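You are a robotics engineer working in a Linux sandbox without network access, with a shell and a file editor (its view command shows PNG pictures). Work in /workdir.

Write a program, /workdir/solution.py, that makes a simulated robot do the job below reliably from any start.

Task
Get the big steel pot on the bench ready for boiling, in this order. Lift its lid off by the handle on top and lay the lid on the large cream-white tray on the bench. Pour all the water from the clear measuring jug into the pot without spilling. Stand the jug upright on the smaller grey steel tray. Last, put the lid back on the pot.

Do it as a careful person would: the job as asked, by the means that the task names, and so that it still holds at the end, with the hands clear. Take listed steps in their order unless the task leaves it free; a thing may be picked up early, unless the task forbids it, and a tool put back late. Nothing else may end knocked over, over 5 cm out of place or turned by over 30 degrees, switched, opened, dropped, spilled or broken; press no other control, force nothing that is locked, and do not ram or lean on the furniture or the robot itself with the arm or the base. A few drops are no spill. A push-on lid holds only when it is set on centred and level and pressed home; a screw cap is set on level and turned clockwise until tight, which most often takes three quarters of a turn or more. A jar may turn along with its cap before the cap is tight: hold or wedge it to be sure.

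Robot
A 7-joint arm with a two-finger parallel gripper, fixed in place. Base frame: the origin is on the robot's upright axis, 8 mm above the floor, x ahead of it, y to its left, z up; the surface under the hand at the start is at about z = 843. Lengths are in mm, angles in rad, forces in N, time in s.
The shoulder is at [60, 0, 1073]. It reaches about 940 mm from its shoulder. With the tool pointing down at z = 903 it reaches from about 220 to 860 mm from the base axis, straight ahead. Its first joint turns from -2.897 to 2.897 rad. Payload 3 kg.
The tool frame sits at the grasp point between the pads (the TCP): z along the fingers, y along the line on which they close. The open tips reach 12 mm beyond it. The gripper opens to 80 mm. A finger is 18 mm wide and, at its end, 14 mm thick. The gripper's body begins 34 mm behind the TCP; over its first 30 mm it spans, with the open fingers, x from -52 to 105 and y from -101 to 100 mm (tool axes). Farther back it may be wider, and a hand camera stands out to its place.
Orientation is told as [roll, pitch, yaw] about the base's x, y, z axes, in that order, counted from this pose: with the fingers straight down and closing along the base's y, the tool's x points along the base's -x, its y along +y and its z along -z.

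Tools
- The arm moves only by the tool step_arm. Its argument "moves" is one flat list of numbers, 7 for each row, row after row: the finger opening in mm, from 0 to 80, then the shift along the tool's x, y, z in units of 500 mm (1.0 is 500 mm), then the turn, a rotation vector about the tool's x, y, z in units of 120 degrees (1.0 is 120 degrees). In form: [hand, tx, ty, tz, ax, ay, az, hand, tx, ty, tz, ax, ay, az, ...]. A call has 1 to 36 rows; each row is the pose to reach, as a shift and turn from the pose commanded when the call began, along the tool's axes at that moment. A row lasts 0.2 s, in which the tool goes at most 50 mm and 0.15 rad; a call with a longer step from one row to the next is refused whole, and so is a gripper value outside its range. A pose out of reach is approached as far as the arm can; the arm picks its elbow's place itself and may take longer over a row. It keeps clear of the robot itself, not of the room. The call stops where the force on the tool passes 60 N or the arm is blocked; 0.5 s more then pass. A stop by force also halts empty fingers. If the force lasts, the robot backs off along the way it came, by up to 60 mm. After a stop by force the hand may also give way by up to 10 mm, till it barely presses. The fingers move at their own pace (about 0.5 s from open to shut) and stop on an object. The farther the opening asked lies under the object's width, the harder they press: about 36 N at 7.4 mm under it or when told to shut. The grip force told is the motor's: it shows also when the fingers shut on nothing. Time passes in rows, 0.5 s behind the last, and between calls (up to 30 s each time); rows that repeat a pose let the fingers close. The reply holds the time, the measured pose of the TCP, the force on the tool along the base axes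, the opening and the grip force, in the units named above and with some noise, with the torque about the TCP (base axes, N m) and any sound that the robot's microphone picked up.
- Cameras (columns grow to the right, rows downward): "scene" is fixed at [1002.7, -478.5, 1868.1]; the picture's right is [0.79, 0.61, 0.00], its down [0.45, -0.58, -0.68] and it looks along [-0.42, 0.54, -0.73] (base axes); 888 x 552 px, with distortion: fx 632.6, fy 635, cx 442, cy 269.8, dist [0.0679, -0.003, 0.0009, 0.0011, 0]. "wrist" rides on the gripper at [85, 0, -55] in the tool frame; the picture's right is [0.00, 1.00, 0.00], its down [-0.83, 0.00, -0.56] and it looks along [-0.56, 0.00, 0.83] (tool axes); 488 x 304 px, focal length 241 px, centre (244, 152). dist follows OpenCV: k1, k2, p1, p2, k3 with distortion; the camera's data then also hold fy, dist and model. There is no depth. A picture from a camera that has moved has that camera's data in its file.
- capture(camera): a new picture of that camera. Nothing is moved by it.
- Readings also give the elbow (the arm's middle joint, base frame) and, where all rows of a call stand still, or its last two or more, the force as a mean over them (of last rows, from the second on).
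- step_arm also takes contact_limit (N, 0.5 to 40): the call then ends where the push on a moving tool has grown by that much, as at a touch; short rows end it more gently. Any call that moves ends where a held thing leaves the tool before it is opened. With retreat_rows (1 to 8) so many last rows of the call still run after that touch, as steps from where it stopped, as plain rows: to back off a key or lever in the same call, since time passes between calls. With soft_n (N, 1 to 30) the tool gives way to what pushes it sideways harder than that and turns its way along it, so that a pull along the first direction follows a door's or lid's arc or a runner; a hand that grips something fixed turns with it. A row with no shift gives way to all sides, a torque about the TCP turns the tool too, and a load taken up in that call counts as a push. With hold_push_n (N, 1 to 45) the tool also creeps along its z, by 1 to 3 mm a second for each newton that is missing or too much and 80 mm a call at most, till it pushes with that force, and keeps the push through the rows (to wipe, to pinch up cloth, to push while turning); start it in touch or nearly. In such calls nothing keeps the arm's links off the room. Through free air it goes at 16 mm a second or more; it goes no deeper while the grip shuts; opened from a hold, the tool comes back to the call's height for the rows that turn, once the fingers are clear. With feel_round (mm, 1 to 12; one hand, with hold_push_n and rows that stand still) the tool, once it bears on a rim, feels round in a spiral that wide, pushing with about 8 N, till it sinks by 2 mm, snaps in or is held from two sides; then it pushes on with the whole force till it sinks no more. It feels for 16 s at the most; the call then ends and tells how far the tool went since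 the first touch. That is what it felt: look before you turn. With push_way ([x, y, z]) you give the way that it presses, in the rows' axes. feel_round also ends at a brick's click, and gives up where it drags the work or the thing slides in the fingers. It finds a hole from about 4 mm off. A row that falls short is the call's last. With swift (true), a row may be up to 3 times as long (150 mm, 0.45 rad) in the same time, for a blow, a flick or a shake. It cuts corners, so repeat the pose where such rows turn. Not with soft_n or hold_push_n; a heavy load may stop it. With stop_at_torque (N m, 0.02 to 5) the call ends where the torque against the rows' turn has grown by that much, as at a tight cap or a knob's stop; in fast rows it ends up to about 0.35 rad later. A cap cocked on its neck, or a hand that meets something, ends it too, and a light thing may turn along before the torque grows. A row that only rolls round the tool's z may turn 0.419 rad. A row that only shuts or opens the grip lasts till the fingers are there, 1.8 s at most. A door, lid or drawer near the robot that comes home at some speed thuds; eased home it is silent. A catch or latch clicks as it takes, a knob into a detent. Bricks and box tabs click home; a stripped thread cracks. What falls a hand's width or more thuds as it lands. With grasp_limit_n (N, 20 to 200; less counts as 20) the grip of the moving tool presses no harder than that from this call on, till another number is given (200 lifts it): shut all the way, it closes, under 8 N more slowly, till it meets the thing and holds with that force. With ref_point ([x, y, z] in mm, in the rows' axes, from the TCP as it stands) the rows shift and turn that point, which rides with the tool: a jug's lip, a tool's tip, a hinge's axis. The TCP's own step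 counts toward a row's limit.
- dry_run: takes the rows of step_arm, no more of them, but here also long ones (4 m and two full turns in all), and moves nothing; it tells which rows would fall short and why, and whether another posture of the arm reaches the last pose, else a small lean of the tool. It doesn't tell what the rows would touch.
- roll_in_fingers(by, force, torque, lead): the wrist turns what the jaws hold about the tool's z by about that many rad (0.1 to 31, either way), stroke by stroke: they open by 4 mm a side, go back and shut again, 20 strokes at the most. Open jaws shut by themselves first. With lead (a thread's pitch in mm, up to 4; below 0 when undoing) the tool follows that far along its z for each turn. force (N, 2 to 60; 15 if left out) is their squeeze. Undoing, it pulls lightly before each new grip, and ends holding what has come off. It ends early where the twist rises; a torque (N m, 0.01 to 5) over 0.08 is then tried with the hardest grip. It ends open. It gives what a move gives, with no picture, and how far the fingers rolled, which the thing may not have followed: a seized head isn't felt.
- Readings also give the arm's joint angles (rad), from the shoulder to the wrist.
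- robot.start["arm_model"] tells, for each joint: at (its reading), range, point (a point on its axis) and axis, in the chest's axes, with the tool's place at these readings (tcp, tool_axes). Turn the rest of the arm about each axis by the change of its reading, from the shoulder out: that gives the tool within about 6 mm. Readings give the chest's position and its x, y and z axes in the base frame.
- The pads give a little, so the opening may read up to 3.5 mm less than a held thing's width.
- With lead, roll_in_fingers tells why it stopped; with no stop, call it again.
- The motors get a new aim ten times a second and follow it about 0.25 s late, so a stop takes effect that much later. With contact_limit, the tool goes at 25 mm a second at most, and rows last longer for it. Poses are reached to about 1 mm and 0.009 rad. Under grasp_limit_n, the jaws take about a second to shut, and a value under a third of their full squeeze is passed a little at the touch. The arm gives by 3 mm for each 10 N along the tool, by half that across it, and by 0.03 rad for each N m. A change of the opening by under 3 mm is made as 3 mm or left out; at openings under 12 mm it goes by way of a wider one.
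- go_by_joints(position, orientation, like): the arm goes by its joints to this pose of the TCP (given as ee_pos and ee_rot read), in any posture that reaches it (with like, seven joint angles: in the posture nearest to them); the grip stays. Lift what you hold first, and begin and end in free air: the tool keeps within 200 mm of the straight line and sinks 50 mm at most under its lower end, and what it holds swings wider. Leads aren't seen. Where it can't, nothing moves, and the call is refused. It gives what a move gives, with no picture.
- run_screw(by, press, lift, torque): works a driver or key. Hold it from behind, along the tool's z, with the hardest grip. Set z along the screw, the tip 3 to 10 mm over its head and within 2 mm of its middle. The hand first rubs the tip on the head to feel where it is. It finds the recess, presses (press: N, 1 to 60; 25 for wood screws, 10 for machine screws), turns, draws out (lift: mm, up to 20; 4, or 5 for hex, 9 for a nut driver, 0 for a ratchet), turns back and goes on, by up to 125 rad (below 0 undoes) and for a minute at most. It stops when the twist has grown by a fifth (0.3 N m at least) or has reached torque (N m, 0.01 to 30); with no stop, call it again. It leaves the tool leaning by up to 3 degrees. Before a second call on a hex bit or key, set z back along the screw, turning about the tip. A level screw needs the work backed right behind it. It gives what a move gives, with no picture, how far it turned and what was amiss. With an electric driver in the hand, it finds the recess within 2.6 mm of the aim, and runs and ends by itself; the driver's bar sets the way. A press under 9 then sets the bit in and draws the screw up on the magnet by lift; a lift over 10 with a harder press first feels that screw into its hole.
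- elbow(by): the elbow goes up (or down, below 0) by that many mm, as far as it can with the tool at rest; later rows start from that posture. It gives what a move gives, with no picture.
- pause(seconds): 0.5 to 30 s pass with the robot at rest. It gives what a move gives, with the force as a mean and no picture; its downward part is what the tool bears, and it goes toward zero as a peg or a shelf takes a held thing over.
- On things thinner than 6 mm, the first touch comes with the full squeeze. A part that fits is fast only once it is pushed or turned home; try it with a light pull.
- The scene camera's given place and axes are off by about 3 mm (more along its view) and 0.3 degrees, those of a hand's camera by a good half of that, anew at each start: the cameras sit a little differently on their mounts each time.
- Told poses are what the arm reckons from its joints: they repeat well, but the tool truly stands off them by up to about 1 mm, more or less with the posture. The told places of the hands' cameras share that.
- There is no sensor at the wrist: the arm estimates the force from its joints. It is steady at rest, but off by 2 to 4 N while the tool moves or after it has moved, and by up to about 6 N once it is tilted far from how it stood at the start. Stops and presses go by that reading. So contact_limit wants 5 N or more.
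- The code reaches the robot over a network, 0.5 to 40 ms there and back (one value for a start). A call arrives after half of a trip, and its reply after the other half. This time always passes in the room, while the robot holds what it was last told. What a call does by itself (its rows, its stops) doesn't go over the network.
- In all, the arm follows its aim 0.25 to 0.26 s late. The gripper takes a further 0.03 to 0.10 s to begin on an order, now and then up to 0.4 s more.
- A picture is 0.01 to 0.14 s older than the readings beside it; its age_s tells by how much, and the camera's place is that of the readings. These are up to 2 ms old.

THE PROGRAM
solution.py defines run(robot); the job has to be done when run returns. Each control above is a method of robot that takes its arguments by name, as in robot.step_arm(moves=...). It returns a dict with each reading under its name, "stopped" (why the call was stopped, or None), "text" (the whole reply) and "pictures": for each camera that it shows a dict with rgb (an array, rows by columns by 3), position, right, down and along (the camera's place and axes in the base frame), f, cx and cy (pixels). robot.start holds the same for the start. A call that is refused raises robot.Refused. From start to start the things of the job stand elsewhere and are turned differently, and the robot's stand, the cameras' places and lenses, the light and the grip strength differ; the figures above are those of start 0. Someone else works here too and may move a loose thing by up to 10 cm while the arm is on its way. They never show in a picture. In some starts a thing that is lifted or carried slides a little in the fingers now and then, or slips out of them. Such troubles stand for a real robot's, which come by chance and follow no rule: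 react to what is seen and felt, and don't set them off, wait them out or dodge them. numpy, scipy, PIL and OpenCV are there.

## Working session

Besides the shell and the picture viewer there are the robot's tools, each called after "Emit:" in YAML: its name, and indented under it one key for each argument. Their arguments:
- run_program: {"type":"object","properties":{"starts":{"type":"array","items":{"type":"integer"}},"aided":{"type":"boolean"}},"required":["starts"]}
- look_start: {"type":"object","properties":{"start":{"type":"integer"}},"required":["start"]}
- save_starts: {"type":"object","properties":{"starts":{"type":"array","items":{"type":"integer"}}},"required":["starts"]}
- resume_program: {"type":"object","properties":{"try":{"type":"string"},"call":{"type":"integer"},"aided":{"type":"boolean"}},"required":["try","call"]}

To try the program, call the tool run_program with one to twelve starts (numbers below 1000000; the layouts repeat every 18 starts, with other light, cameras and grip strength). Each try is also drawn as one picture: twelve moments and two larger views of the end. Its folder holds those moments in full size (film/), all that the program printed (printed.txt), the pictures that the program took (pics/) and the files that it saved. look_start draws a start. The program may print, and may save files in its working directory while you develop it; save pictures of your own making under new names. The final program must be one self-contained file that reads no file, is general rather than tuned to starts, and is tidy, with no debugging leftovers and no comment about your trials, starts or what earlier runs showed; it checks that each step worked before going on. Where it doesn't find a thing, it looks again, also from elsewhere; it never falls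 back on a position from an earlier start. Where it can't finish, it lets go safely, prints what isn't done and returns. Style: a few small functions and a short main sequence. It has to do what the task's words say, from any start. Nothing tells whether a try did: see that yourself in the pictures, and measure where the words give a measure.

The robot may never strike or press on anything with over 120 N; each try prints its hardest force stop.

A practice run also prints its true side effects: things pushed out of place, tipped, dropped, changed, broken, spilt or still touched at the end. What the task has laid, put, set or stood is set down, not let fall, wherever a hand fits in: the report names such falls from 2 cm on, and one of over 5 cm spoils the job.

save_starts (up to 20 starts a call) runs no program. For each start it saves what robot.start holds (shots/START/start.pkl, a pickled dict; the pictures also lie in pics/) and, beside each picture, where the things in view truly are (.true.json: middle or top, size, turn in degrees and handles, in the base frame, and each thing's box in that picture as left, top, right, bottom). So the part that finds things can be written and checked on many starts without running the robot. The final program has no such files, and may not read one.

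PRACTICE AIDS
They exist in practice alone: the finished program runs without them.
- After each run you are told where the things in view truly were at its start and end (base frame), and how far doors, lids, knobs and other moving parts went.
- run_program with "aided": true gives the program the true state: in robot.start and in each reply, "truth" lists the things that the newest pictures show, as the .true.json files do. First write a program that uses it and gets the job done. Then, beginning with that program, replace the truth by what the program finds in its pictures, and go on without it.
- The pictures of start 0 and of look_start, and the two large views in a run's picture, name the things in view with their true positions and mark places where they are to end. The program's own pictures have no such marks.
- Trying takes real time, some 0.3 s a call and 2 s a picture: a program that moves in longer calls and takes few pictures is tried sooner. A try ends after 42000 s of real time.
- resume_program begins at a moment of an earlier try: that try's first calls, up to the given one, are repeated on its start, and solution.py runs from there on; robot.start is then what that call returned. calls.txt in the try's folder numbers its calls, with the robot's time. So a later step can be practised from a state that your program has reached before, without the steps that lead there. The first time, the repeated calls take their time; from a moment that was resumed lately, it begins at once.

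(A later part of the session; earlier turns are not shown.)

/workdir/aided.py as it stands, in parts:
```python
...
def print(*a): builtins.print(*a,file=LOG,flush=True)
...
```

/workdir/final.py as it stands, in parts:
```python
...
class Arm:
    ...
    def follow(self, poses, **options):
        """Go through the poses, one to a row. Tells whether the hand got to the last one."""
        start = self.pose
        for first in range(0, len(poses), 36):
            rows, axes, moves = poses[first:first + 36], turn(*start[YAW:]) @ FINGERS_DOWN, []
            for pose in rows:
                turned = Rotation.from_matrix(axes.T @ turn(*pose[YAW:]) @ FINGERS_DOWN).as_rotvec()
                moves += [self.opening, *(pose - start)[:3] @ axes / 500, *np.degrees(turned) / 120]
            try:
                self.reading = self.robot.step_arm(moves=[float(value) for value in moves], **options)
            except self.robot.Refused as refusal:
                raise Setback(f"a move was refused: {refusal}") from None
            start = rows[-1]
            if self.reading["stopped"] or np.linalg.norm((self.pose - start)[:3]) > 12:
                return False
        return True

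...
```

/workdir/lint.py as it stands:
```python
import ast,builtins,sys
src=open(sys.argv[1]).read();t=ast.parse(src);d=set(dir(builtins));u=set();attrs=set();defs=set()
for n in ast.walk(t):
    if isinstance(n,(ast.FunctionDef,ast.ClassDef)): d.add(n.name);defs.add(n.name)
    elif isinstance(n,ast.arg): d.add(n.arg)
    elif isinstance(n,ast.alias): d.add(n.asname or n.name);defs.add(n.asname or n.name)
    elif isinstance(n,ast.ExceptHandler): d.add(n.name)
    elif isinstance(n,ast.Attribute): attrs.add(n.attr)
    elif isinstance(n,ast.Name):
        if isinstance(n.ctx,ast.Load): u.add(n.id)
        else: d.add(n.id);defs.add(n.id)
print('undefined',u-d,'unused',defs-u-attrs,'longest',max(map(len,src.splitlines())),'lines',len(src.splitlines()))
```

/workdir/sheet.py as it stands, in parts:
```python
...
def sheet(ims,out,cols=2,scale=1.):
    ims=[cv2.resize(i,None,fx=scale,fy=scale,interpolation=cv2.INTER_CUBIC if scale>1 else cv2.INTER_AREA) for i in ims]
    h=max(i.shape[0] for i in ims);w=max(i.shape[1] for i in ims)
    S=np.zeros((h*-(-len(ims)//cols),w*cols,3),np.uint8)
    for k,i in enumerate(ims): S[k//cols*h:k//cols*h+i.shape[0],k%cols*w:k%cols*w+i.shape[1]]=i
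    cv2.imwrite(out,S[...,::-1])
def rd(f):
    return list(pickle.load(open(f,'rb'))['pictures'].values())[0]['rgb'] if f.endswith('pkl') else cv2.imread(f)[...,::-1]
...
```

```bash
cd /workdir; for r in 022 023 024 025 026 027 028 030 031; do for d in runs/${r}_*; do echo "== $d: $(head -c 500 $d/printed.txt | tr '\n' '|')"; done; done; d=$(ls -d runs/027_* | head -1); tail -30 $d/solution.py; grep -n "left the tool" -B4 -A8 runs/021_start313/log.txt | cut -c1-200
```

```text
== runs/022_start313: 142.6 982.1 -0.3 21.8 68.2 [ 52.8  -0.3 -64.1] 0|143.9 1007.3 -4.8 21.8 68.2 [ 53.3   0.1 -64.3] 0|145.2 1032.9 -5.1 21.8 67.4 [ 53.    0.2 -64.9] 0|146.7 1057.9 -5.4 21.8 68.1 [ 53.5  -0.1 -64.9] 0|148.1 1082.4 -4.7 21.8 68.3 [ 53.6   0.1 -64.4] 0|149.5 1107.9 -4.7 21.8 67.8 [ 53.7  -0.  -64.9] 0|150.9 1132.6 -4.1 21.8 67.7 [ 53.2  -0.8 -64.6] 0|152.2 1157.5 1.6 0.0 51.9 [-116.7    7.9 -256.5] 130|
== runs/023_start313: 142.6 982.1 -0.3 21.8 68.2 [ 52.8  -0.3 -64.1] 0 [1.44, -1.4, -0.97, 3.03, -1.16, 1.39, 1.22]|147.5 1122.4 -5.7 21.8 68.1 [ 53.1  -0.1 -64.4] 0 [1.59, -1.39, -0.61, 2.75, -0.8, 1.64, 1.18]|148.2 1128.2 -5.9 21.8 68.3 [ 53.6  -0.1 -64.2] 0 [1.59, -1.39, -0.6, 2.74, -0.79, 1.65, 1.17]|149.0 1132.3 -5.9 21.8 68.4 [ 53.9  -0.4 -64.3] 0 [1.59, -1.38, -0.59, 2.72, -0.78, 1.65, 1.17]|149.7 1137.9 -5.5 21.8 67.7 [ 53.8  -0.2 -64.9] 0 [1.59, -1.37, -0.58, 2.71, -0.78, 1.66, 1.16]|150.4 1142.9 -5.2 21.8 6
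== runs/024_start313: 142.6 982.1 -0.3 21.8 68.2 [ 52.8  -0.3 -64.1] 0 None|146.3 1082.5 -5.5 21.8 68.2 [ 50.2  -0.6 -67.5] 3 None|148.0 1082.5 -4.3 21.8 67.4 [ 50.4  -0.6 -67.5] 3 None|149.9 1082.9 -4.5 21.8 68.1 [ 49.9  -0.5 -67.9] 3 None|151.6 1082.0 -2.9 21.8 68.3 [ 50.6  -0.6 -68. ] 3 None|153.5 1082.7 -3.8 21.8 67.8 [ 50.5  -0.9 -67.7] 3 None|155.3 1082.4 -4.7 21.8 67.7 [ 49.6  -1.1 -67.4] 3 None|157.0 1082.2 -4.3 21.8 67.9 [ 50.2  -0.9 -67.2] 3 None|161.5 1208.2 -5.0 21.8 67.4 [ 50.4  -0.8 -67.2] 3 None|
== runs/025_start313: 142.6 982.1 -0.3 21.8 68.2 [ 52.8  -0.3 -64.1] 0 None|144.5 1037.9 -0.3 0.0 51.8 [  27.5    1.  -102.9] 12 stopped in row 8: the held thing left the tool; the commanded pose is now the measured one|
== runs/026_start313: f36 F 35.7 | 2s [-52. -67.] 1|
== runs/027_start202: F f34 [ 2. -3.]/3; f34; f33 [ 3. -3.]/3; f35; f34; deep66; deep66 LOST@73|
== runs/027_start206: F f33 [ 2. -2.]/2; f34; f33; f33; f34; deep64; deep64; deep64; deep64; deep64; asis64; asis64; asis64; asis63 [ 4. -4.]/4; asis64|
== runs/028_start202: f34:; f35:; f33: LOST0@92; 
== runs/028_start206: f33: 4; f33: 4 8; f33:; f33: 4 9 13; f33: LOST0@142; 
== runs/028_start210: f21: 5 6; f21: LOST0@128; 
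== runs/028_start213: f34: 5 13; f34: LOST0@201; 
== runs/028_start225: f36: LOST0@72; 
== runs/028_start313: f35: 27; F ['TIPPED']|
== runs/030_start324: 169.0 [0.3, -3.3, -1.4] 79.9 0.2 None [([432.0, 37.0, 915.0], 0)]|169.9 [-1.2, -0.4, 0.0] 22.0 19.5 stopped in row 1: the force on the tool passed its limit at 60 N (the readings are from after the stop); the commanded pose is now the measured one [([432.0, 37.0, 915.0], 0)]|171.0 [0.7, -1.2, -1.1] 22.0 19.7 None [([432.0, 37.0, 915.0], 0)]|173.4 [0.9, -1.4, -1.2] 79.6 0.1 None [([432.0, 37.0, 915.0], 0)]|174.7 [1.9, -0.9, -1.2] 22.0 19.7 None [([432.0, 37.0, 915.0], 0)]|
== runs/031_start324: 169.0 [0.3, -3.3, -1.4] 79.9 0.2 None [([432.0, 37.0, 915.0], 0)]|170.3 [0.1, -3.0, -1.4] 26.3 0.1 None [([432.0, 37.0, 915.0], 0)]|171.4 [-1.7, -3.7, -1.6] 22.0 19.8 None [([431.0, 36.0, 915.0], 0)]|
    def true():
        for cam in (None, 'wrist', 'scene'):
            r = arm.reading if cam is None else robot.capture(camera=cam)
            t = [t for t in r.get('truth', []) if t['name'] == 'measuring jug']
            if t: return t[0]
    res = []
    for n, (name, force, dx, dz) in enumerate(VARIANTS):
        HANDLE = H0 + [dx, 0, dz]
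        t = true()
        if t is None or t['tilt'] > 5: res.append('TIPPED'); break
        jug = np.array([*np.array(t['centre']) - 14 * heading(t['yaw']) - 72 * UP, t['yaw'], 0, 0])
        job.backhand = not -100 < twist(jug[:3] + turn(jug[YAW]) @ HANDLE, jug[YAW] + 180) < 135
        hand = job.jug_hand(jug)
        if n == 0: arm.swing(raised(hand, hand[Z] + 200))
        arm.swing(raised(hand, hand[Z] + 30)); arm.feel(hand)
        arm.opening = SHUT; arm.follow([arm.pose] * 3, grasp_limit_n=force or 200)
        rel = lambda t: ((np.array(t['centre']) - arm.pose[:3]) @ turn(jug[YAW]))[[0, 2]]
        r0 = rel(true()); grip = arm.reading['gripper_force']
        ok = arm.follow(arm.line(raised(arm.pose, hand[Z] + 226), 6.5))
        if not ok or arm.reading['finger_gap'] < 5:
            res.append(f"{name}{grip:.0f} LOST@{arm.pose[Z] - hand[Z]:.0f}")
            t = true()
            if t is None or t['tilt'] > 5: break
        else:
            t = true(); d = rel(t) - r0
            res.append(f"{name}{grip:.0f}" + (f" {d}/{t['tilt']}" if np.linalg.norm(d) > 2 else ''))
            job.sag = t['tilt']; job.held = JUG; job.set_down(jug); job.sag = 0
        arm.grip(OPEN); arm.rise(hand[Z] + 40)
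    print('B' if job.backhand else 'F', '; '.join(res))
VARIANTS=[('f',36,0,0)]*5+[('deep',0,0.5,-4)]*5+[('asis',0,0,0)]*5
54- c59 step t134.7 w300 [296.6, 146.1, 1092.5] [ -0.1 -12.1   9.6] F [1.2, 0.1, 0.1] gap 80.1 q [ 0.6 -1.1  0.   2.9 -0.1  1.1  0.5]  
55-FIND jug 1 views [360.7 157.3 846.6 188.3   0.    0. ] 0.56 c60 pic26 err 0.2 1.1 truetilt 0.0
56- c61 step t141.2 w311 [296.7, 146.6, 982.2] [ -0.2 -12.    9.7] F [0.5, 0.4, -0.2] gap 80.1 q [ 1.4 -1.4 -1.   3.  -1.2  1.4  1.2]  
57- c62 step t142.6 w314 [296.7, 146.6, 982.2] [ -0.2 -12.    9.7] F [0.7, -0.7, -0.3] gap 21.8 q [ 1.4 -1.4 -1.   3.  -1.2  1.4  1.2]  
58: c63 step t148.7 w369 [296.4, 146.1, 1165.0] [ -0.1 -11.9   9.7] F [1.1, 0.3, 0.1] gap 0.0 q [ 1.6 -1.3 -0.5  2.6 -0.7  1.7  1.2] stopped in row 29: the held thing left the tool; the commanded pose
59- c64 step t149.6 w500 [296.3, 146.1, 1165.0] [ -0.1 -11.9   9.7] F [1.4, 0.5, -0.2] gap 0.0 q [ 1.6 -1.3 -0.5  2.6 -0.7  1.7  1.2]  
60-RELEASE {'measuring jug': 9, 'stock pot lid': 0}
61- c65 step t150.7 w593 [296.3, 146.1, 1165.0] [ -0.1 -11.9   9.7] F [1.3, 0.4, -0.2] gap 4.0 q [ 1.6 -1.3 -0.5  2.6 -0.7  1.7  1.2]  thud
62- c66 step t152.1 w657 [296.3, 146.1, 1165.0] [ -0.1 -11.9   9.7] F [1.4, 0.4, -0.1] gap 79.9 q [ 1.6 -1.3 -0.5  2.6 -0.7  1.7  1.2]  
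63- c67 step t154.2 w692 [408.0, 196.2, 1297.3] [ 0.4 14.9 29.4] F [-0.6, 1.1, -1.9] gap 79.9 q [ 2.1 -0.8 -0.9  1.7 -0.5  2.1  0.6]  
64- c68 go_b t157.5 w716 [408.7, 196.2, 1297.2] [ 0.4 14.8 29.4] F [0.9, 0.7, -1.4] gap 79.9 q [ 0.5 -0.3  0.   1.7  0.   1.9 -0. ]  
65- c69 step t160.3 w757 [590.1, 203.8, 1137.5] [ 0.1 -7.9 71.5] F [0.4, 0.9, 0.2] gap 79.9 q [ 0.5 -0.  -0.1  1.9  0.1  1.1 -1. ]  
66- c71 step t164.4 w797 [510.9, 348.0, 1137.5] [  0.   -8.3 -13.1] F [1.9, -0.6, 0.5] gap 79.9 q [ 0.6 -0.   0.1  1.9 -0.1  1.1  1. ]  
```

```bash
cd /workdir; cat > solution.py <<'EOF'
def run(robot):
    print(robot.start["ee_pos"], robot.start["finger_gap"])
EOF
```

```text
(no output)
```

Emit:
resume_program:
  try: "035_start1002"
  call: 69
  aided: true

```text
start 1002: the program ran to its end; ended at 150 s after 0 calls; force stops 0; side effects: spilled 4 ml or g; kitchen jug was dropped, not set down; something was spilt; picture: runs/038_start1002/film.png
truly, at the start (base frame, mm): stock pot lid middle [581.0, 414.0, 1080.0], turned -43.0 degrees; customer tray middle [233.0, 419.0, 868.0], turned -42.0 degrees; measuring jug middle [515.0, 82.0, 931.0], turned 63.0 degrees; stock pot middle [666.0, 397.0, 954.0], turned -37.0 degrees; greasy tray middle [758.0, -127.0, 873.0], turned -119.0 degrees
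truly, at the end (base frame, mm): stock pot lid middle [234.0, 421.0, 901.0], turned 36.0 degrees; customer tray middle [233.0, 419.0, 868.0], turned -42.0 degrees; measuring jug middle [525.0, 98.0, 931.0], turned 64.0 degrees; stock pot middle [666.0, 397.0, 954.0], turned -37.0 degrees; greasy tray middle [758.0, -127.0, 873.0], turned -119.0 degrees; packing bench drawer one middle [544.0, 124.0, 730.0], slid to 0.0 (shut 0.0, open 288.0)
truly, parts that move: film wrapper power switch turns from 0 (shut) to 90 (open) degrees: 0 at the start, 0 to 0 on the way, 0 at the end; packing bench drawer one slides from 0 (shut) to 288 (open) mm: 0 at the start, 0 to 0 on the way, 0 at the end
[538.7, 128.5, 1104.0] 79.9
```

```bash
cd /workdir; cp final.py solution.py; cmp solution.py runs/035_start1000/solution.py && echo same as tested
```

```text
same as tested
```

Emit:
run_program:
  starts: [1010,1011,1012,1013,1014,1015,1016,1017,1018,1019]
  aided: false

```text
start 1010: the program ran to its end; ended at 276 s after 119 calls; force stops 0; side effects: none; picture: runs/039_start1010/film.png
truly, at the start (base frame, mm): stock pot lid middle [544.0, 397.0, 1065.0], turned -44.0 degrees; customer tray middle [161.0, 412.0, 853.0], turned 149.0 degrees; measuring jug middle [512.0, 51.0, 916.0], turned 43.0 degrees; stock pot middle [599.0, 360.0, 939.0], turned 49.0 degrees; greasy tray middle [759.0, -142.0, 858.0], turned -121.0 degrees
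truly, at the end (base frame, mm): stock pot lid middle [600.0, 361.0, 1058.0], turned -47.0 degrees; customer tray middle [162.0, 414.0, 853.0], turned 149.0 degrees; measuring jug middle [747.0, -135.0, 920.0], turned 153.0 degrees; stock pot middle [599.0, 360.0, 939.0], turned 49.0 degrees; greasy tray middle [759.0, -142.0, 858.0], turned -121.0 degrees
truly, parts that move: film wrapper power switch turns from 0 (shut) to 90 (open) degrees: 0 at the start, 0 to 0 on the way, 0 at the end; packing bench drawer one slides from 0 (shut) to 288 (open) mm: 0 at the start, 0 to 0 on the way, 0 at the end; packing bench drawer two slides from 0 (shut) to 288 (open) mm: 0 at the start, 0 to 0 on the way, 0 at the end; utensil steriliser door turns from 0 (shut) to 105 (open) degrees: 0 at the start, 0 to 0 on the way, 0 at the end
Done.

start 1011: the program ran to its end; ended at 277 s after 120 calls; force stops 0; side effects: none; picture: runs/039_start1011/film.png
truly, at the start (base frame, mm): stock pot lid middle [549.0, 355.0, 1071.0], turned -47.0 degrees; customer tray middle [200.0, 389.0, 859.0], turned -172.0 degrees; measuring jug middle [627.0, -45.0, 922.0], turned 55.0 degrees; stock pot middle [628.0, 271.0, 945.0], turned 43.0 degrees; greasy tray middle [741.0, -229.0, 864.0], turned 22.0 degrees
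truly, at the end (base frame, mm): stock pot lid middle [629.0, 272.0, 1064.0], turned -58.0 degrees; customer tray middle [200.0, 389.0, 859.0], turned -172.0 degrees; measuring jug middle [734.0, -220.0, 926.0], turned 147.0 degrees; stock pot middle [628.0, 271.0, 945.0], turned 43.0 degrees; greasy tray middle [742.0, -229.0, 864.0], turned 22.0 degrees
truly, parts that move: film wrapper power switch turns from 0 (shut) to 90 (open) degrees: 0 at the start, 0 to 0 on the way, 0 at the end; packing bench drawer one slides from 0 (shut) to 288 (open) mm: 0 at the start, 0 to 0 on the way, 0 at the end; packing bench drawer two slides from 0 (shut) to 288 (open) mm: 0 at the start, 0 to 0 on the way, 0 at the end; utensil steriliser door turns from 0 (shut) to 105 (open) degrees: 0 at the start, 0 to 0 on the way, 0 at the end
Done.

start 1012: the program ran to its end; ended at 273 s after 117 calls; force stops 0; side effects: none; picture: runs/039_start1012/film.png
truly, at the start (base frame, mm): stock pot lid middle [505.0, 411.0, 1081.0], turned -39.0 degrees; customer tray middle [128.0, 422.0, 869.0], turned 51.0 degrees; measuring jug middle [470.0, 112.0, 932.0], turned -122.0 degrees; stock pot middle [547.0, 381.0, 955.0], turned 148.0 degrees; greasy tray middle [719.0, -24.0, 874.0], turned -80.0 degrees
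truly, at the end (base frame, mm): stock pot lid middle [546.0, 382.0, 1074.0], turned -43.0 degrees; customer tray middle [128.0, 422.0, 869.0], turned 51.0 degrees; measuring jug middle [707.0, -21.0, 936.0], turned 178.0 degrees; stock pot middle [547.0, 381.0, 955.0], turned 148.0 degrees; greasy tray middle [719.0, -24.0, 874.0], turned -80.0 degrees
truly, parts that move: film wrapper power switch turns from 0 (shut) to 90 (open) degrees: 0 at the start, 0 to 0 on the way, 0 at the end; packing bench drawer one slides from 0 (shut) to 288 (open) mm: 0 at the start, 0 to 0 on the way, 0 at the end; packing bench drawer two slides from 0 (shut) to 288 (open) mm: 0 at the start, 0 to 0 on the way, 0 at the end
Done.

start 1013: the program ran to its end; ended at 269 s after 119 calls; force stops 0; side effects: none; picture: runs/039_start1013/film.png
truly, at the start (base frame, mm): stock pot lid middle [570.0, 321.0, 1076.0], turned -49.0 degrees; customer tray middle [236.0, 429.0, 865.0], turned 41.0 degrees; measuring jug middle [344.0, 109.0, 927.0], turned 118.0 degrees; stock pot middle [558.0, 228.0, 951.0], turned 119.0 degrees; greasy tray middle [784.0, -136.0, 870.0], turned -63.0 degrees; empty food tray middle [646.0, 598.0, 1468.0], turned -49.0 degrees
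truly, at the end (base frame, mm): stock pot lid middle [560.0, 226.0, 1069.0], turned -58.0 degrees; customer tray middle [236.0, 429.0, 865.0], turned 41.0 degrees; measuring jug middle [774.0, -132.0, 931.0], turned 168.0 degrees; stock pot middle [559.0, 226.0, 951.0], turned 120.0 degrees; greasy tray middle [784.0, -136.0, 870.0], turned -63.0 degrees
truly, parts that move: film wrapper power switch turns from 0 (shut) to 90 (open) degrees: 0 at the start, 0 to 0 on the way, 0 at the end; packing bench drawer two slides from 0 (shut) to 288 (open) mm: 0 at the start, 0 to 0 on the way, 0 at the end; packing bench drawer one slides from 0 (shut) to 288 (open) mm: 0 at the start, 0 to 0 on the way, 0 at the end; utensil steriliser door turns from 0 (shut) to 105 (open) degrees: 0 at the start, 0 to 0 on the way, 0 at the end
Done.

start 1014: the program ran to its end; ended at 270 s after 116 calls; force stops 0; side effects: none; picture: runs/039_start1014/film.png
truly, at the start (base frame, mm): stock pot lid middle [470.0, 423.0, 1077.0], turned -39.0 degrees; customer tray middle [99.0, 444.0, 869.0], turned 51.0 degrees; measuring jug middle [330.0, 168.0, 932.0], turned 43.0 degrees; stock pot middle [473.0, 416.0, 955.0], turned 130.0 degrees; greasy tray middle [652.0, -60.0, 874.0], turned 110.0 degrees; empty food tray middle [496.0, 710.0, 1472.0], turned -39.0 degrees; label roll middle [682.0, 559.0, 1488.0], turned -43.0 degrees; label roll middle [756.0, 499.0, 1488.0], turned -41.0 degrees
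truly, at the end (base frame, mm): stock pot lid middle [474.0, 415.0, 1074.0], turned -38.0 degrees; customer tray middle [99.0, 444.0, 869.0], turned 51.0 degrees; measuring jug middle [646.0, -54.0, 936.0], turned 159.0 degrees; stock pot middle [473.0, 416.0, 955.0], turned 130.0 degrees; greasy tray middle [653.0, -60.0, 874.0], turned 110.0 degrees
truly, parts that move: film wrapper power switch turns from 0 (shut) to 90 (open) degrees: 0 at the start, 0 to 0 on the way, 0 at the end; packing bench drawer one slides from 0 (shut) to 288 (open) mm: 0 at the start, 0 to 0 on the way, 0 at the end; packing bench drawer two slides from 0 (shut) to 288 (open) mm: 0 at the start, 0 to 0 on the way, 0 at the end
Done.

start 1015: the program ran to its end; ended at 310 s after 141 calls; force stops 0; side effects: none; picture: runs/039_start1015/film.png
truly, at the start (base frame, mm): stock pot lid middle [531.0, 376.0, 1067.0], turned -50.0 degrees; customer tray middle [235.0, 422.0, 855.0], turned 32.0 degrees; measuring jug middle [347.0, 155.0, 918.0], turned -171.0 degrees; stock pot middle [630.0, 320.0, 941.0], turned 28.0 degrees; greasy tray middle [745.0, -211.0, 860.0], turned -86.0 degrees
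truly, at the end (base frame, mm): stock pot lid middle [631.0, 320.0, 1060.0], turned -57.0 degrees; customer tray middle [235.0, 422.0, 855.0], turned 32.0 degrees; measuring jug middle [753.0, -211.0, 922.0], turned 164.0 degrees; stock pot middle [630.0, 320.0, 941.0], turned 28.0 degrees; greasy tray middle [745.0, -211.0, 860.0], turned -86.0 degrees
truly, parts that move: film wrapper power switch turns from 0 (shut) to 90 (open) degrees: 0 at the start, 0 to 0 on the way, 0 at the end; packing bench drawer one slides from 0 (shut) to 288 (open) mm: 0 at the start, 0 to 0 on the way, 0 at the end; utensil steriliser door turns from 0 (shut) to 105 (open) degrees: 0 at the start, 0 to 0 on the way, 0 at the end; packing bench drawer two slides from 0 (shut) to 288 (open) mm: 0 at the start, 0 to 0 on the way, 0 at the end
Setback: stopped in row 6: the held thing left the tool; the commanded pose is now the measured one
Done.

start 1016: the program ran to its end; ended at 282 s after 120 calls; force stops 0; side effects: none; picture: runs/039_start1016/film.png
truly, at the start (base frame, mm): stock pot lid middle [493.0, 433.0, 1073.0], turned -42.0 degrees; customer tray middle [122.0, 471.0, 862.0], turned 48.0 degrees; measuring jug middle [413.0, 71.0, 924.0], turned -42.0 degrees; stock pot middle [495.0, 351.0, 948.0], turned -70.0 degrees; greasy tray middle [729.0, -61.0, 867.0], turned 11.0 degrees
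truly, at the end (base frame, mm): stock pot lid middle [495.0, 351.0, 1066.0], turned -49.0 degrees; customer tray middle [122.0, 471.0, 862.0], turned 48.0 degrees; measuring jug middle [719.0, -58.0, 928.0], turned 175.0 degrees; stock pot middle [495.0, 351.0, 948.0], turned -70.0 degrees; greasy tray middle [729.0, -61.0, 867.0], turned 11.0 degrees
truly, parts that move: film wrapper power switch turns from 0 (shut) to 90 (open) degrees: 0 at the start, 0 to 0 on the way, 0 at the end; packing bench drawer one slides from 0 (shut) to 288 (open) mm: 0 at the start, 0 to 0 on the way, 0 at the end; packing bench drawer two slides from 0 (shut) to 288 (open) mm: 0 at the start, 0 to 0 on the way, 0 at the end; utensil steriliser door turns from 0 (shut) to 105 (open) degrees: 0 at the start, 0 to 0 on the way, 0 at the end
Done.

start 1017: the program ran to its end; ended at 276 s after 121 calls; force stops 0; side effects: none; picture: runs/039_start1017/film.png
truly, at the start (base frame, mm): stock pot lid middle [573.0, 321.0, 1077.0], turned -51.0 degrees; customer tray middle [291.0, 367.0, 866.0], turned 25.0 degrees; measuring jug middle [444.0, 44.0, 928.0], turned 56.0 degrees; stock pot middle [644.0, 232.0, 952.0], turned 39.0 degrees; greasy tray middle [822.0, -303.0, 871.0], turned -36.0 degrees
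truly, at the end (base frame, mm): stock pot lid middle [645.0, 233.0, 1070.0], turned -61.0 degrees; customer tray middle [291.0, 367.0, 866.0], turned 25.0 degrees; measuring jug middle [814.0, -295.0, 932.0], turned 143.0 degrees; stock pot middle [644.0, 232.0, 952.0], turned 39.0 degrees; greasy tray middle [822.0, -303.0, 871.0], turned -36.0 degrees
truly, parts that move: film wrapper power switch turns from 0 (shut) to 90 (open) degrees: 0 at the start, 0 to 0 on the way, 0 at the end; packing bench drawer one slides from 0 (shut) to 288 (open) mm: 0 at the start, 0 to 0 on the way, 0 at the end; utensil steriliser door turns from 0 (shut) to 105 (open) degrees: -0 at the start, -0 to -0 on the way, -0 at the end; packing bench drawer two slides from 0 (shut) to 288 (open) mm: 0 at the start, 0 to 0 on the way, 0 at the end
Done.

start 1018: the program ran to its end; ended at 269 s after 118 calls; force stops 0; side effects: none; picture: runs/039_start1018/film.png
truly, at the start (base frame, mm): stock pot lid middle [567.0, 419.0, 1068.0], turned -50.0 degrees; customer tray middle [271.0, 497.0, 856.0], turned -125.0 degrees; measuring jug middle [449.0, 113.0, 919.0], turned -116.0 degrees; stock pot middle [603.0, 376.0, 942.0], turned 40.0 degrees; greasy tray middle [735.0, -161.0, 861.0], turned 160.0 degrees
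truly, at the end (base frame, mm): stock pot lid middle [602.0, 376.0, 1061.0], turned -49.0 degrees; customer tray middle [271.0, 496.0, 856.0], turned -125.0 degrees; measuring jug middle [725.0, -157.0, 923.0], turned 166.0 degrees; stock pot middle [603.0, 376.0, 942.0], turned 40.0 degrees; greasy tray middle [739.0, -161.0, 861.0], turned 160.0 degrees
truly, parts that move: film wrapper power switch turns from 0 (shut) to 90 (open) degrees: 0 at the start, 0 to 0 on the way, 0 at the end; packing bench drawer one slides from 0 (shut) to 288 (open) mm: 0 at the start, 0 to 0 on the way, 0 at the end; packing bench drawer two slides from 0 (shut) to 288 (open) mm: 0 at the start, 0 to 0 on the way, 0 at the end; utensil steriliser door turns from 0 (shut) to 105 (open) degrees: 0 at the start, 0 to 0 on the way, 0 at the end
Done.

start 1019: the program ran to its end; ended at 279 s after 120 calls; force stops 0; side effects: none; picture: runs/039_start1019/film.png
truly, at the start (base frame, mm): stock pot lid middle [576.0, 415.0, 1072.0], turned -49.0 degrees; customer tray middle [230.0, 479.0, 861.0], turned 56.0 degrees; measuring jug middle [412.0, 143.0, 923.0], turned 130.0 degrees; stock pot middle [654.0, 395.0, 947.0], turned -153.0 degrees; greasy tray middle [797.0, -53.0, 866.0], turned -148.0 degrees
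truly, at the end (base frame, mm): stock pot lid middle [654.0, 395.0, 1065.0], turned -51.0 degrees; customer tray middle [230.0, 479.0, 861.0], turned 56.0 degrees; measuring jug middle [787.0, -54.0, 927.0], turned 176.0 degrees; stock pot middle [654.0, 395.0, 947.0], turned -153.0 degrees; greasy tray middle [797.0, -53.0, 866.0], turned -148.0 degrees
truly, parts that move: film wrapper power switch turns from 0 (shut) to 90 (open) degrees: 0 at the start, 0 to 0 on the way, 0 at the end; packing bench drawer two slides from 0 (shut) to 288 (open) mm: 0 at the start, 0 to 0 on the way, 0 at the end; packing bench drawer one slides from 0 (shut) to 288 (open) mm: 0 at the start, 0 to 0 on the way, 0 at the end; utensil steriliser door turns from 0 (shut) to 105 (open) degrees: 0 at the start, 0 to 0 on the way, 0 at the end
Done.
```

```bash
cd /workdir; cmp solution.py runs/039_start1010/solution.py && cmp solution.py runs/035_start1000/solution.py && echo "same as tested"; python3 lint.py solution.py; grep -nE "open\(|truth|pickle|json|imwrite|print\(" solution.py
cat runs/039_start1015/calls.txt | tr '\n' ';' | sed 's/step_arm/S/g; s/capture/c/g'; echo; echo
cat runs/039_start1018/calls.txt | sed -n 60,100p | tr '\n' ';' | sed 's/step_arm/S/g; s/capture/c/g'; echo
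for s in 1010 1015; do ls runs/039_start$s/pics/*.png | xargs -n1 basename | sed 's/.png//; s/_wrist/w/; s/_scene/s/' | tr '\n' ' '; echo; done; cat sheet.py
```

```text
same as tested
undefined set() unused {'run', '__init__', '_'} longest 109 lines 757
738:                print(f"Setback: {trouble}")
757:    print("Not done: " + "; ".join(name for name, _ in steps) if steps else "Done.")
1 1.9 s S;2 1.9 s c;3 4.4 s S;4 4.4 s c;5 6.8 s S;6 6.8 s c;7 9.2 s S;8 9.3 s c;9 9.3 s c;10 31.3 s S;11 31.3 s c;12 35.5 s S;13 35.5 s c;14 37.1 s c;15 43.5 s S;16 43.5 s c;17 47.7 s S;18 47.7 s c;19 55.4 s S;20 57.9 s S;21 57.9 s c;22 62.1 s S;23 62.1 s c;24 65.7 s S;25 65.7 s c;26 69.9 s S;27 71.0 s S;28 72.1 s S;29 73.8 s S;30 78.5 s S;31 78.5 s c;32 81.3 s S;33 85.1 s S;34 86.0 s S;35 87.1 s S;36 88.2 s S;37 89.5 s S;38 91.8 s S;39 91.8 s c;40 96.0 s S;41 96.0 s c;42 97.3 s S;43 97.3 s c;44 101.5 s S;45 101.5 s c;46 106.3 s S;47 108.8 s S;48 108.8 s c;49 112.9 s S;50 112.9 s c;51 115.2 s S;52 115.2 s c;53 119.4 s S;54 119.4 s c;55 120.3 s c;56 123.0 s S;57 123.0 s c;58 127.1 s S;59 127.1 s c;60 130.0 s S;61 130.0 s c;62 137.1 s S;63 138.4 s S;64 139.5 s S;65 147.0 s S;66 152.7 s S;67 152.7 s c;68 154.9 s S;69 154.9 s c;70 162.8 s S;71 170.5 s S;72 176.0 s S;73 180.4 s S;74 182.5 s S;75 182.5 s c;76 188.9 s S;77 188.9 s c;78 191.2 s S;79 191.2 s c;80 191.3 s c;81 191.3 s c;82 192.8 s S;83 195.9 s S;84 197.0 s S;85 200.4 s S;86 201.3 s S;87 202.6 s S;88 203.9 s S;89 206.2 s S;90 206.2 s c;91 210.4 s S;92 210.4 s c;93 211.0 s c;94 211.1 s c;95 216.9 s S;96 219.3 s go_by_joints;97 222.0 s S;98 222.0 s c;99 226.1 s S;100 226.1 s c;101 230.4 s S;102 230.4 s c;103 234.6 s S;104 234.6 s c;105 237.7 s S;106 237.7 s c;107 241.9 s S;108 243.0 s S;109 244.1 s S;110 245.6 s S;111 246.5 s S;112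 247.6 s S;113 248.9 s S;114 250.4 s S;115 255.1 s S;116 257.8 s S;117 257.8 s c;118 262.0 s S;119 262.0 s c;120 266.2 s S;121 266.3 s c;122 270.4 s S;123 270.4 s c;124 273.4 s S;125 273.4 s c;126 277.6 s S;127 278.7 s S;128 279.8 s S;129 286.9 s S;130 292.2 s S;131 292.2 s c;132 293.1 s S;133 296.5 s S;134 297.4 s S;135 298.5 s S;136 299.7 s S;137 302.2 s S;138 302.2 s c;139 306.4 s S;140 306.4 s c;141 310.0 s S;

60 134.2 s S;61 141.7 s S;62 146.2 s S;63 150.7 s S;64 150.8 s c;65 153.3 s S;66 153.3 s c;67 161.2 s S;68 168.9 s S;69 174.4 s S;70 178.7 s S;71 180.8 s S;72 180.8 s c;73 187.2 s S;74 187.2 s c;75 189.5 s S;76 189.5 s c;77 189.5 s c;78 189.6 s c;79 190.9 s S;80 194.6 s S;81 195.5 s S;82 196.8 s S;83 198.1 s S;84 200.6 s S;85 200.6 s c;86 204.7 s S;87 204.7 s c;88 205.5 s c;89 205.6 s c;90 211.6 s S;91 214.3 s S;92 214.3 s c;93 218.4 s S;94 218.4 s c;95 222.1 s S;96 222.1 s c;97 226.3 s S;98 226.3 s c;99 229.0 s S;100 229.0 s c;
000s 000w 002w 004w 007w 009w 010s 013w 015w 016s 019w 021w 025w 028w 030w 038s 048w 050w 053w 055w 059w 062w 064w 067w 068s 070w 073w 075w 083w 085s 093w 095w 098w 099w 100s 108w 110w 111w 112s 115w 118w 120w 122w 125w 132s 139w 142w 
000s 000w 002w 004w 007w 009w 010s 013w 015w 016s 019w 021w 025w 028w 030w 038s 048w 050w 053w 055w 059w 062w 064w 067w 068s 070w 073w 075w 083w 086s 094w 096w 099w 100w 101s 111w 113w 114w 115s 119w 122w 124w 126w 128w 141w 143w 145w 148w 150w 157s 164w 166w 
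import sys,pickle,cv2,numpy as np
def sheet(ims,out,cols=2,scale=1.):
    ims=[cv2.resize(i,None,fx=scale,fy=scale,interpolation=cv2.INTER_CUBIC if scale>1 else cv2.INTER_AREA) for i in ims]
    h=max(i.shape[0] for i in ims);w=max(i.shape[1] for i in ims)
    S=np.zeros((h*-(-len(ims)//cols),w*cols,3),np.uint8)
    for k,i in enumerate(ims): S[k//cols*h:k//cols*h+i.shape[0],k%cols*w:k%cols*w+i.shape[1]]=i
    cv2.imwrite(out,S[...,::-1])
def rd(f):
    return list(pickle.load(open(f,'rb'))['pictures'].values())[0]['rgb'] if f.endswith('pkl') else cv2.imread(f)[...,::-1]
if __name__=='__main__':
    sheet([rd(f) for f in sys.argv[3:]],'/workdir/pics/s.png',int(sys.argv[1]),float(sys.argv[2]))
```

View /workdir/runs/039_start1015/film.png

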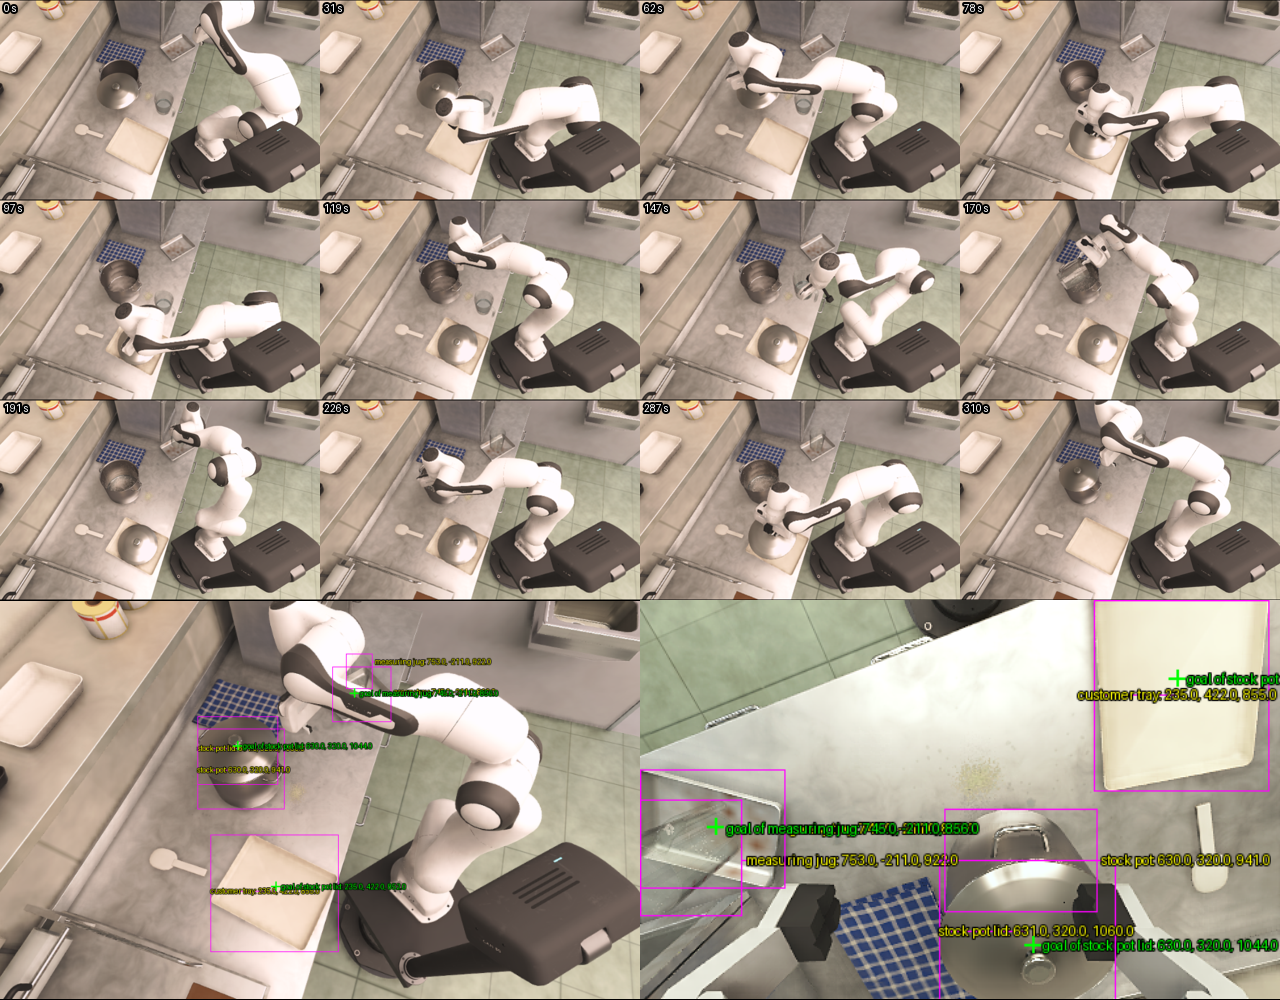

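```bash
cd /workdir; cmp solution.py runs/039_start1019/solution.py && echo "same as tested"
python3 - <<'EOF'
import glob
from sheet import sheet, rd
ims=[]
for s in range(1010,1020):
    f=sorted(glob.glob(f'runs/039_start{s}/pics/*.png'))
    scenes=[i for i,x in enumerate(f) if 'scene' in x]
    k=scenes[5]     # the scene picture taken just before pouring
    print(s,[x.split('/')[-1] for x in (f[k-1],f[k],f[k+1])])
    ims+=[rd(f[k-1]),rd(f[k+1])]
sheet(ims,'pics/empty_check.png',4,0.75)
EOF
```

```text
same as tested
1010 ['083_wrist.png', '085_scene.png', '093_wrist.png']
1011 ['084_wrist.png', '086_scene.png', '094_wrist.png']
1012 ['081_wrist.png', '083_scene.png', '091_wrist.png']
1013 ['083_wrist.png', '085_scene.png', '093_wrist.png']
1014 ['079_wrist.png', '081_scene.png', '089_wrist.png']
1015 ['083_wrist.png', '086_scene.png', '094_wrist.png']
1016 ['086_wrist.png', '088_scene.png', '096_wrist.png']
1017 ['084_wrist.png', '086_scene.png', '094_wrist.png']
1018 ['080_wrist.png', '082_scene.png', '090_wrist.png']
1019 ['083_wrist.png', '085_scene.png', '093_wrist.png']
```

View /workdir/pics/empty_check.png

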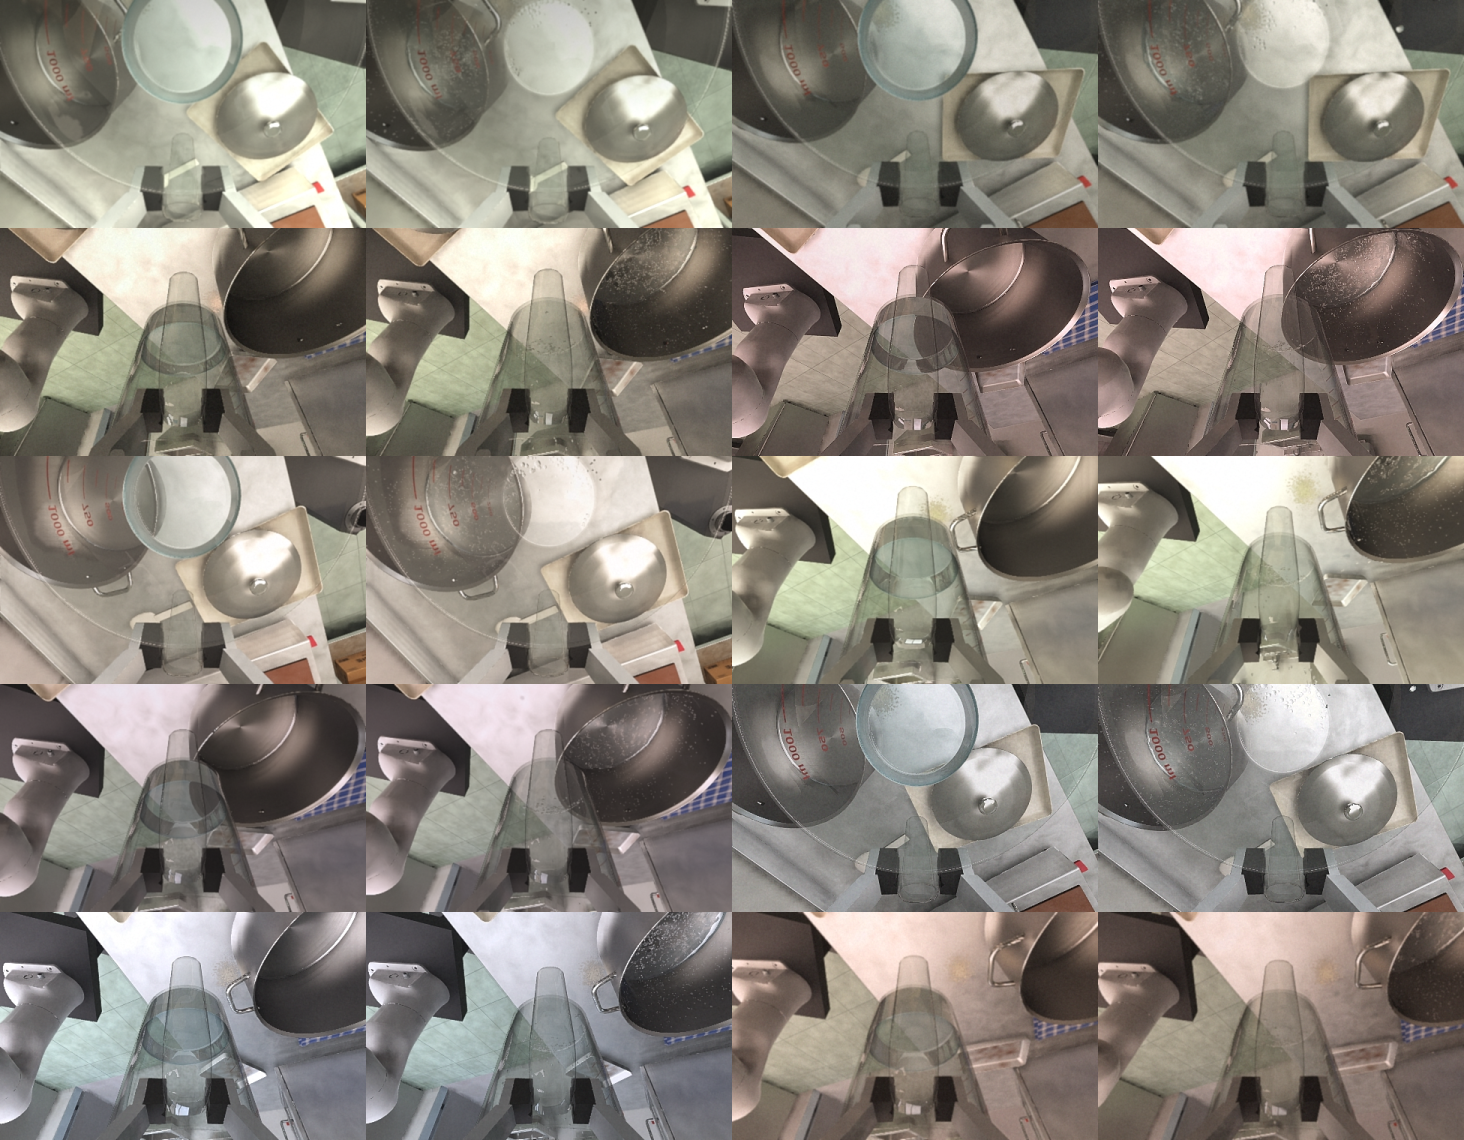

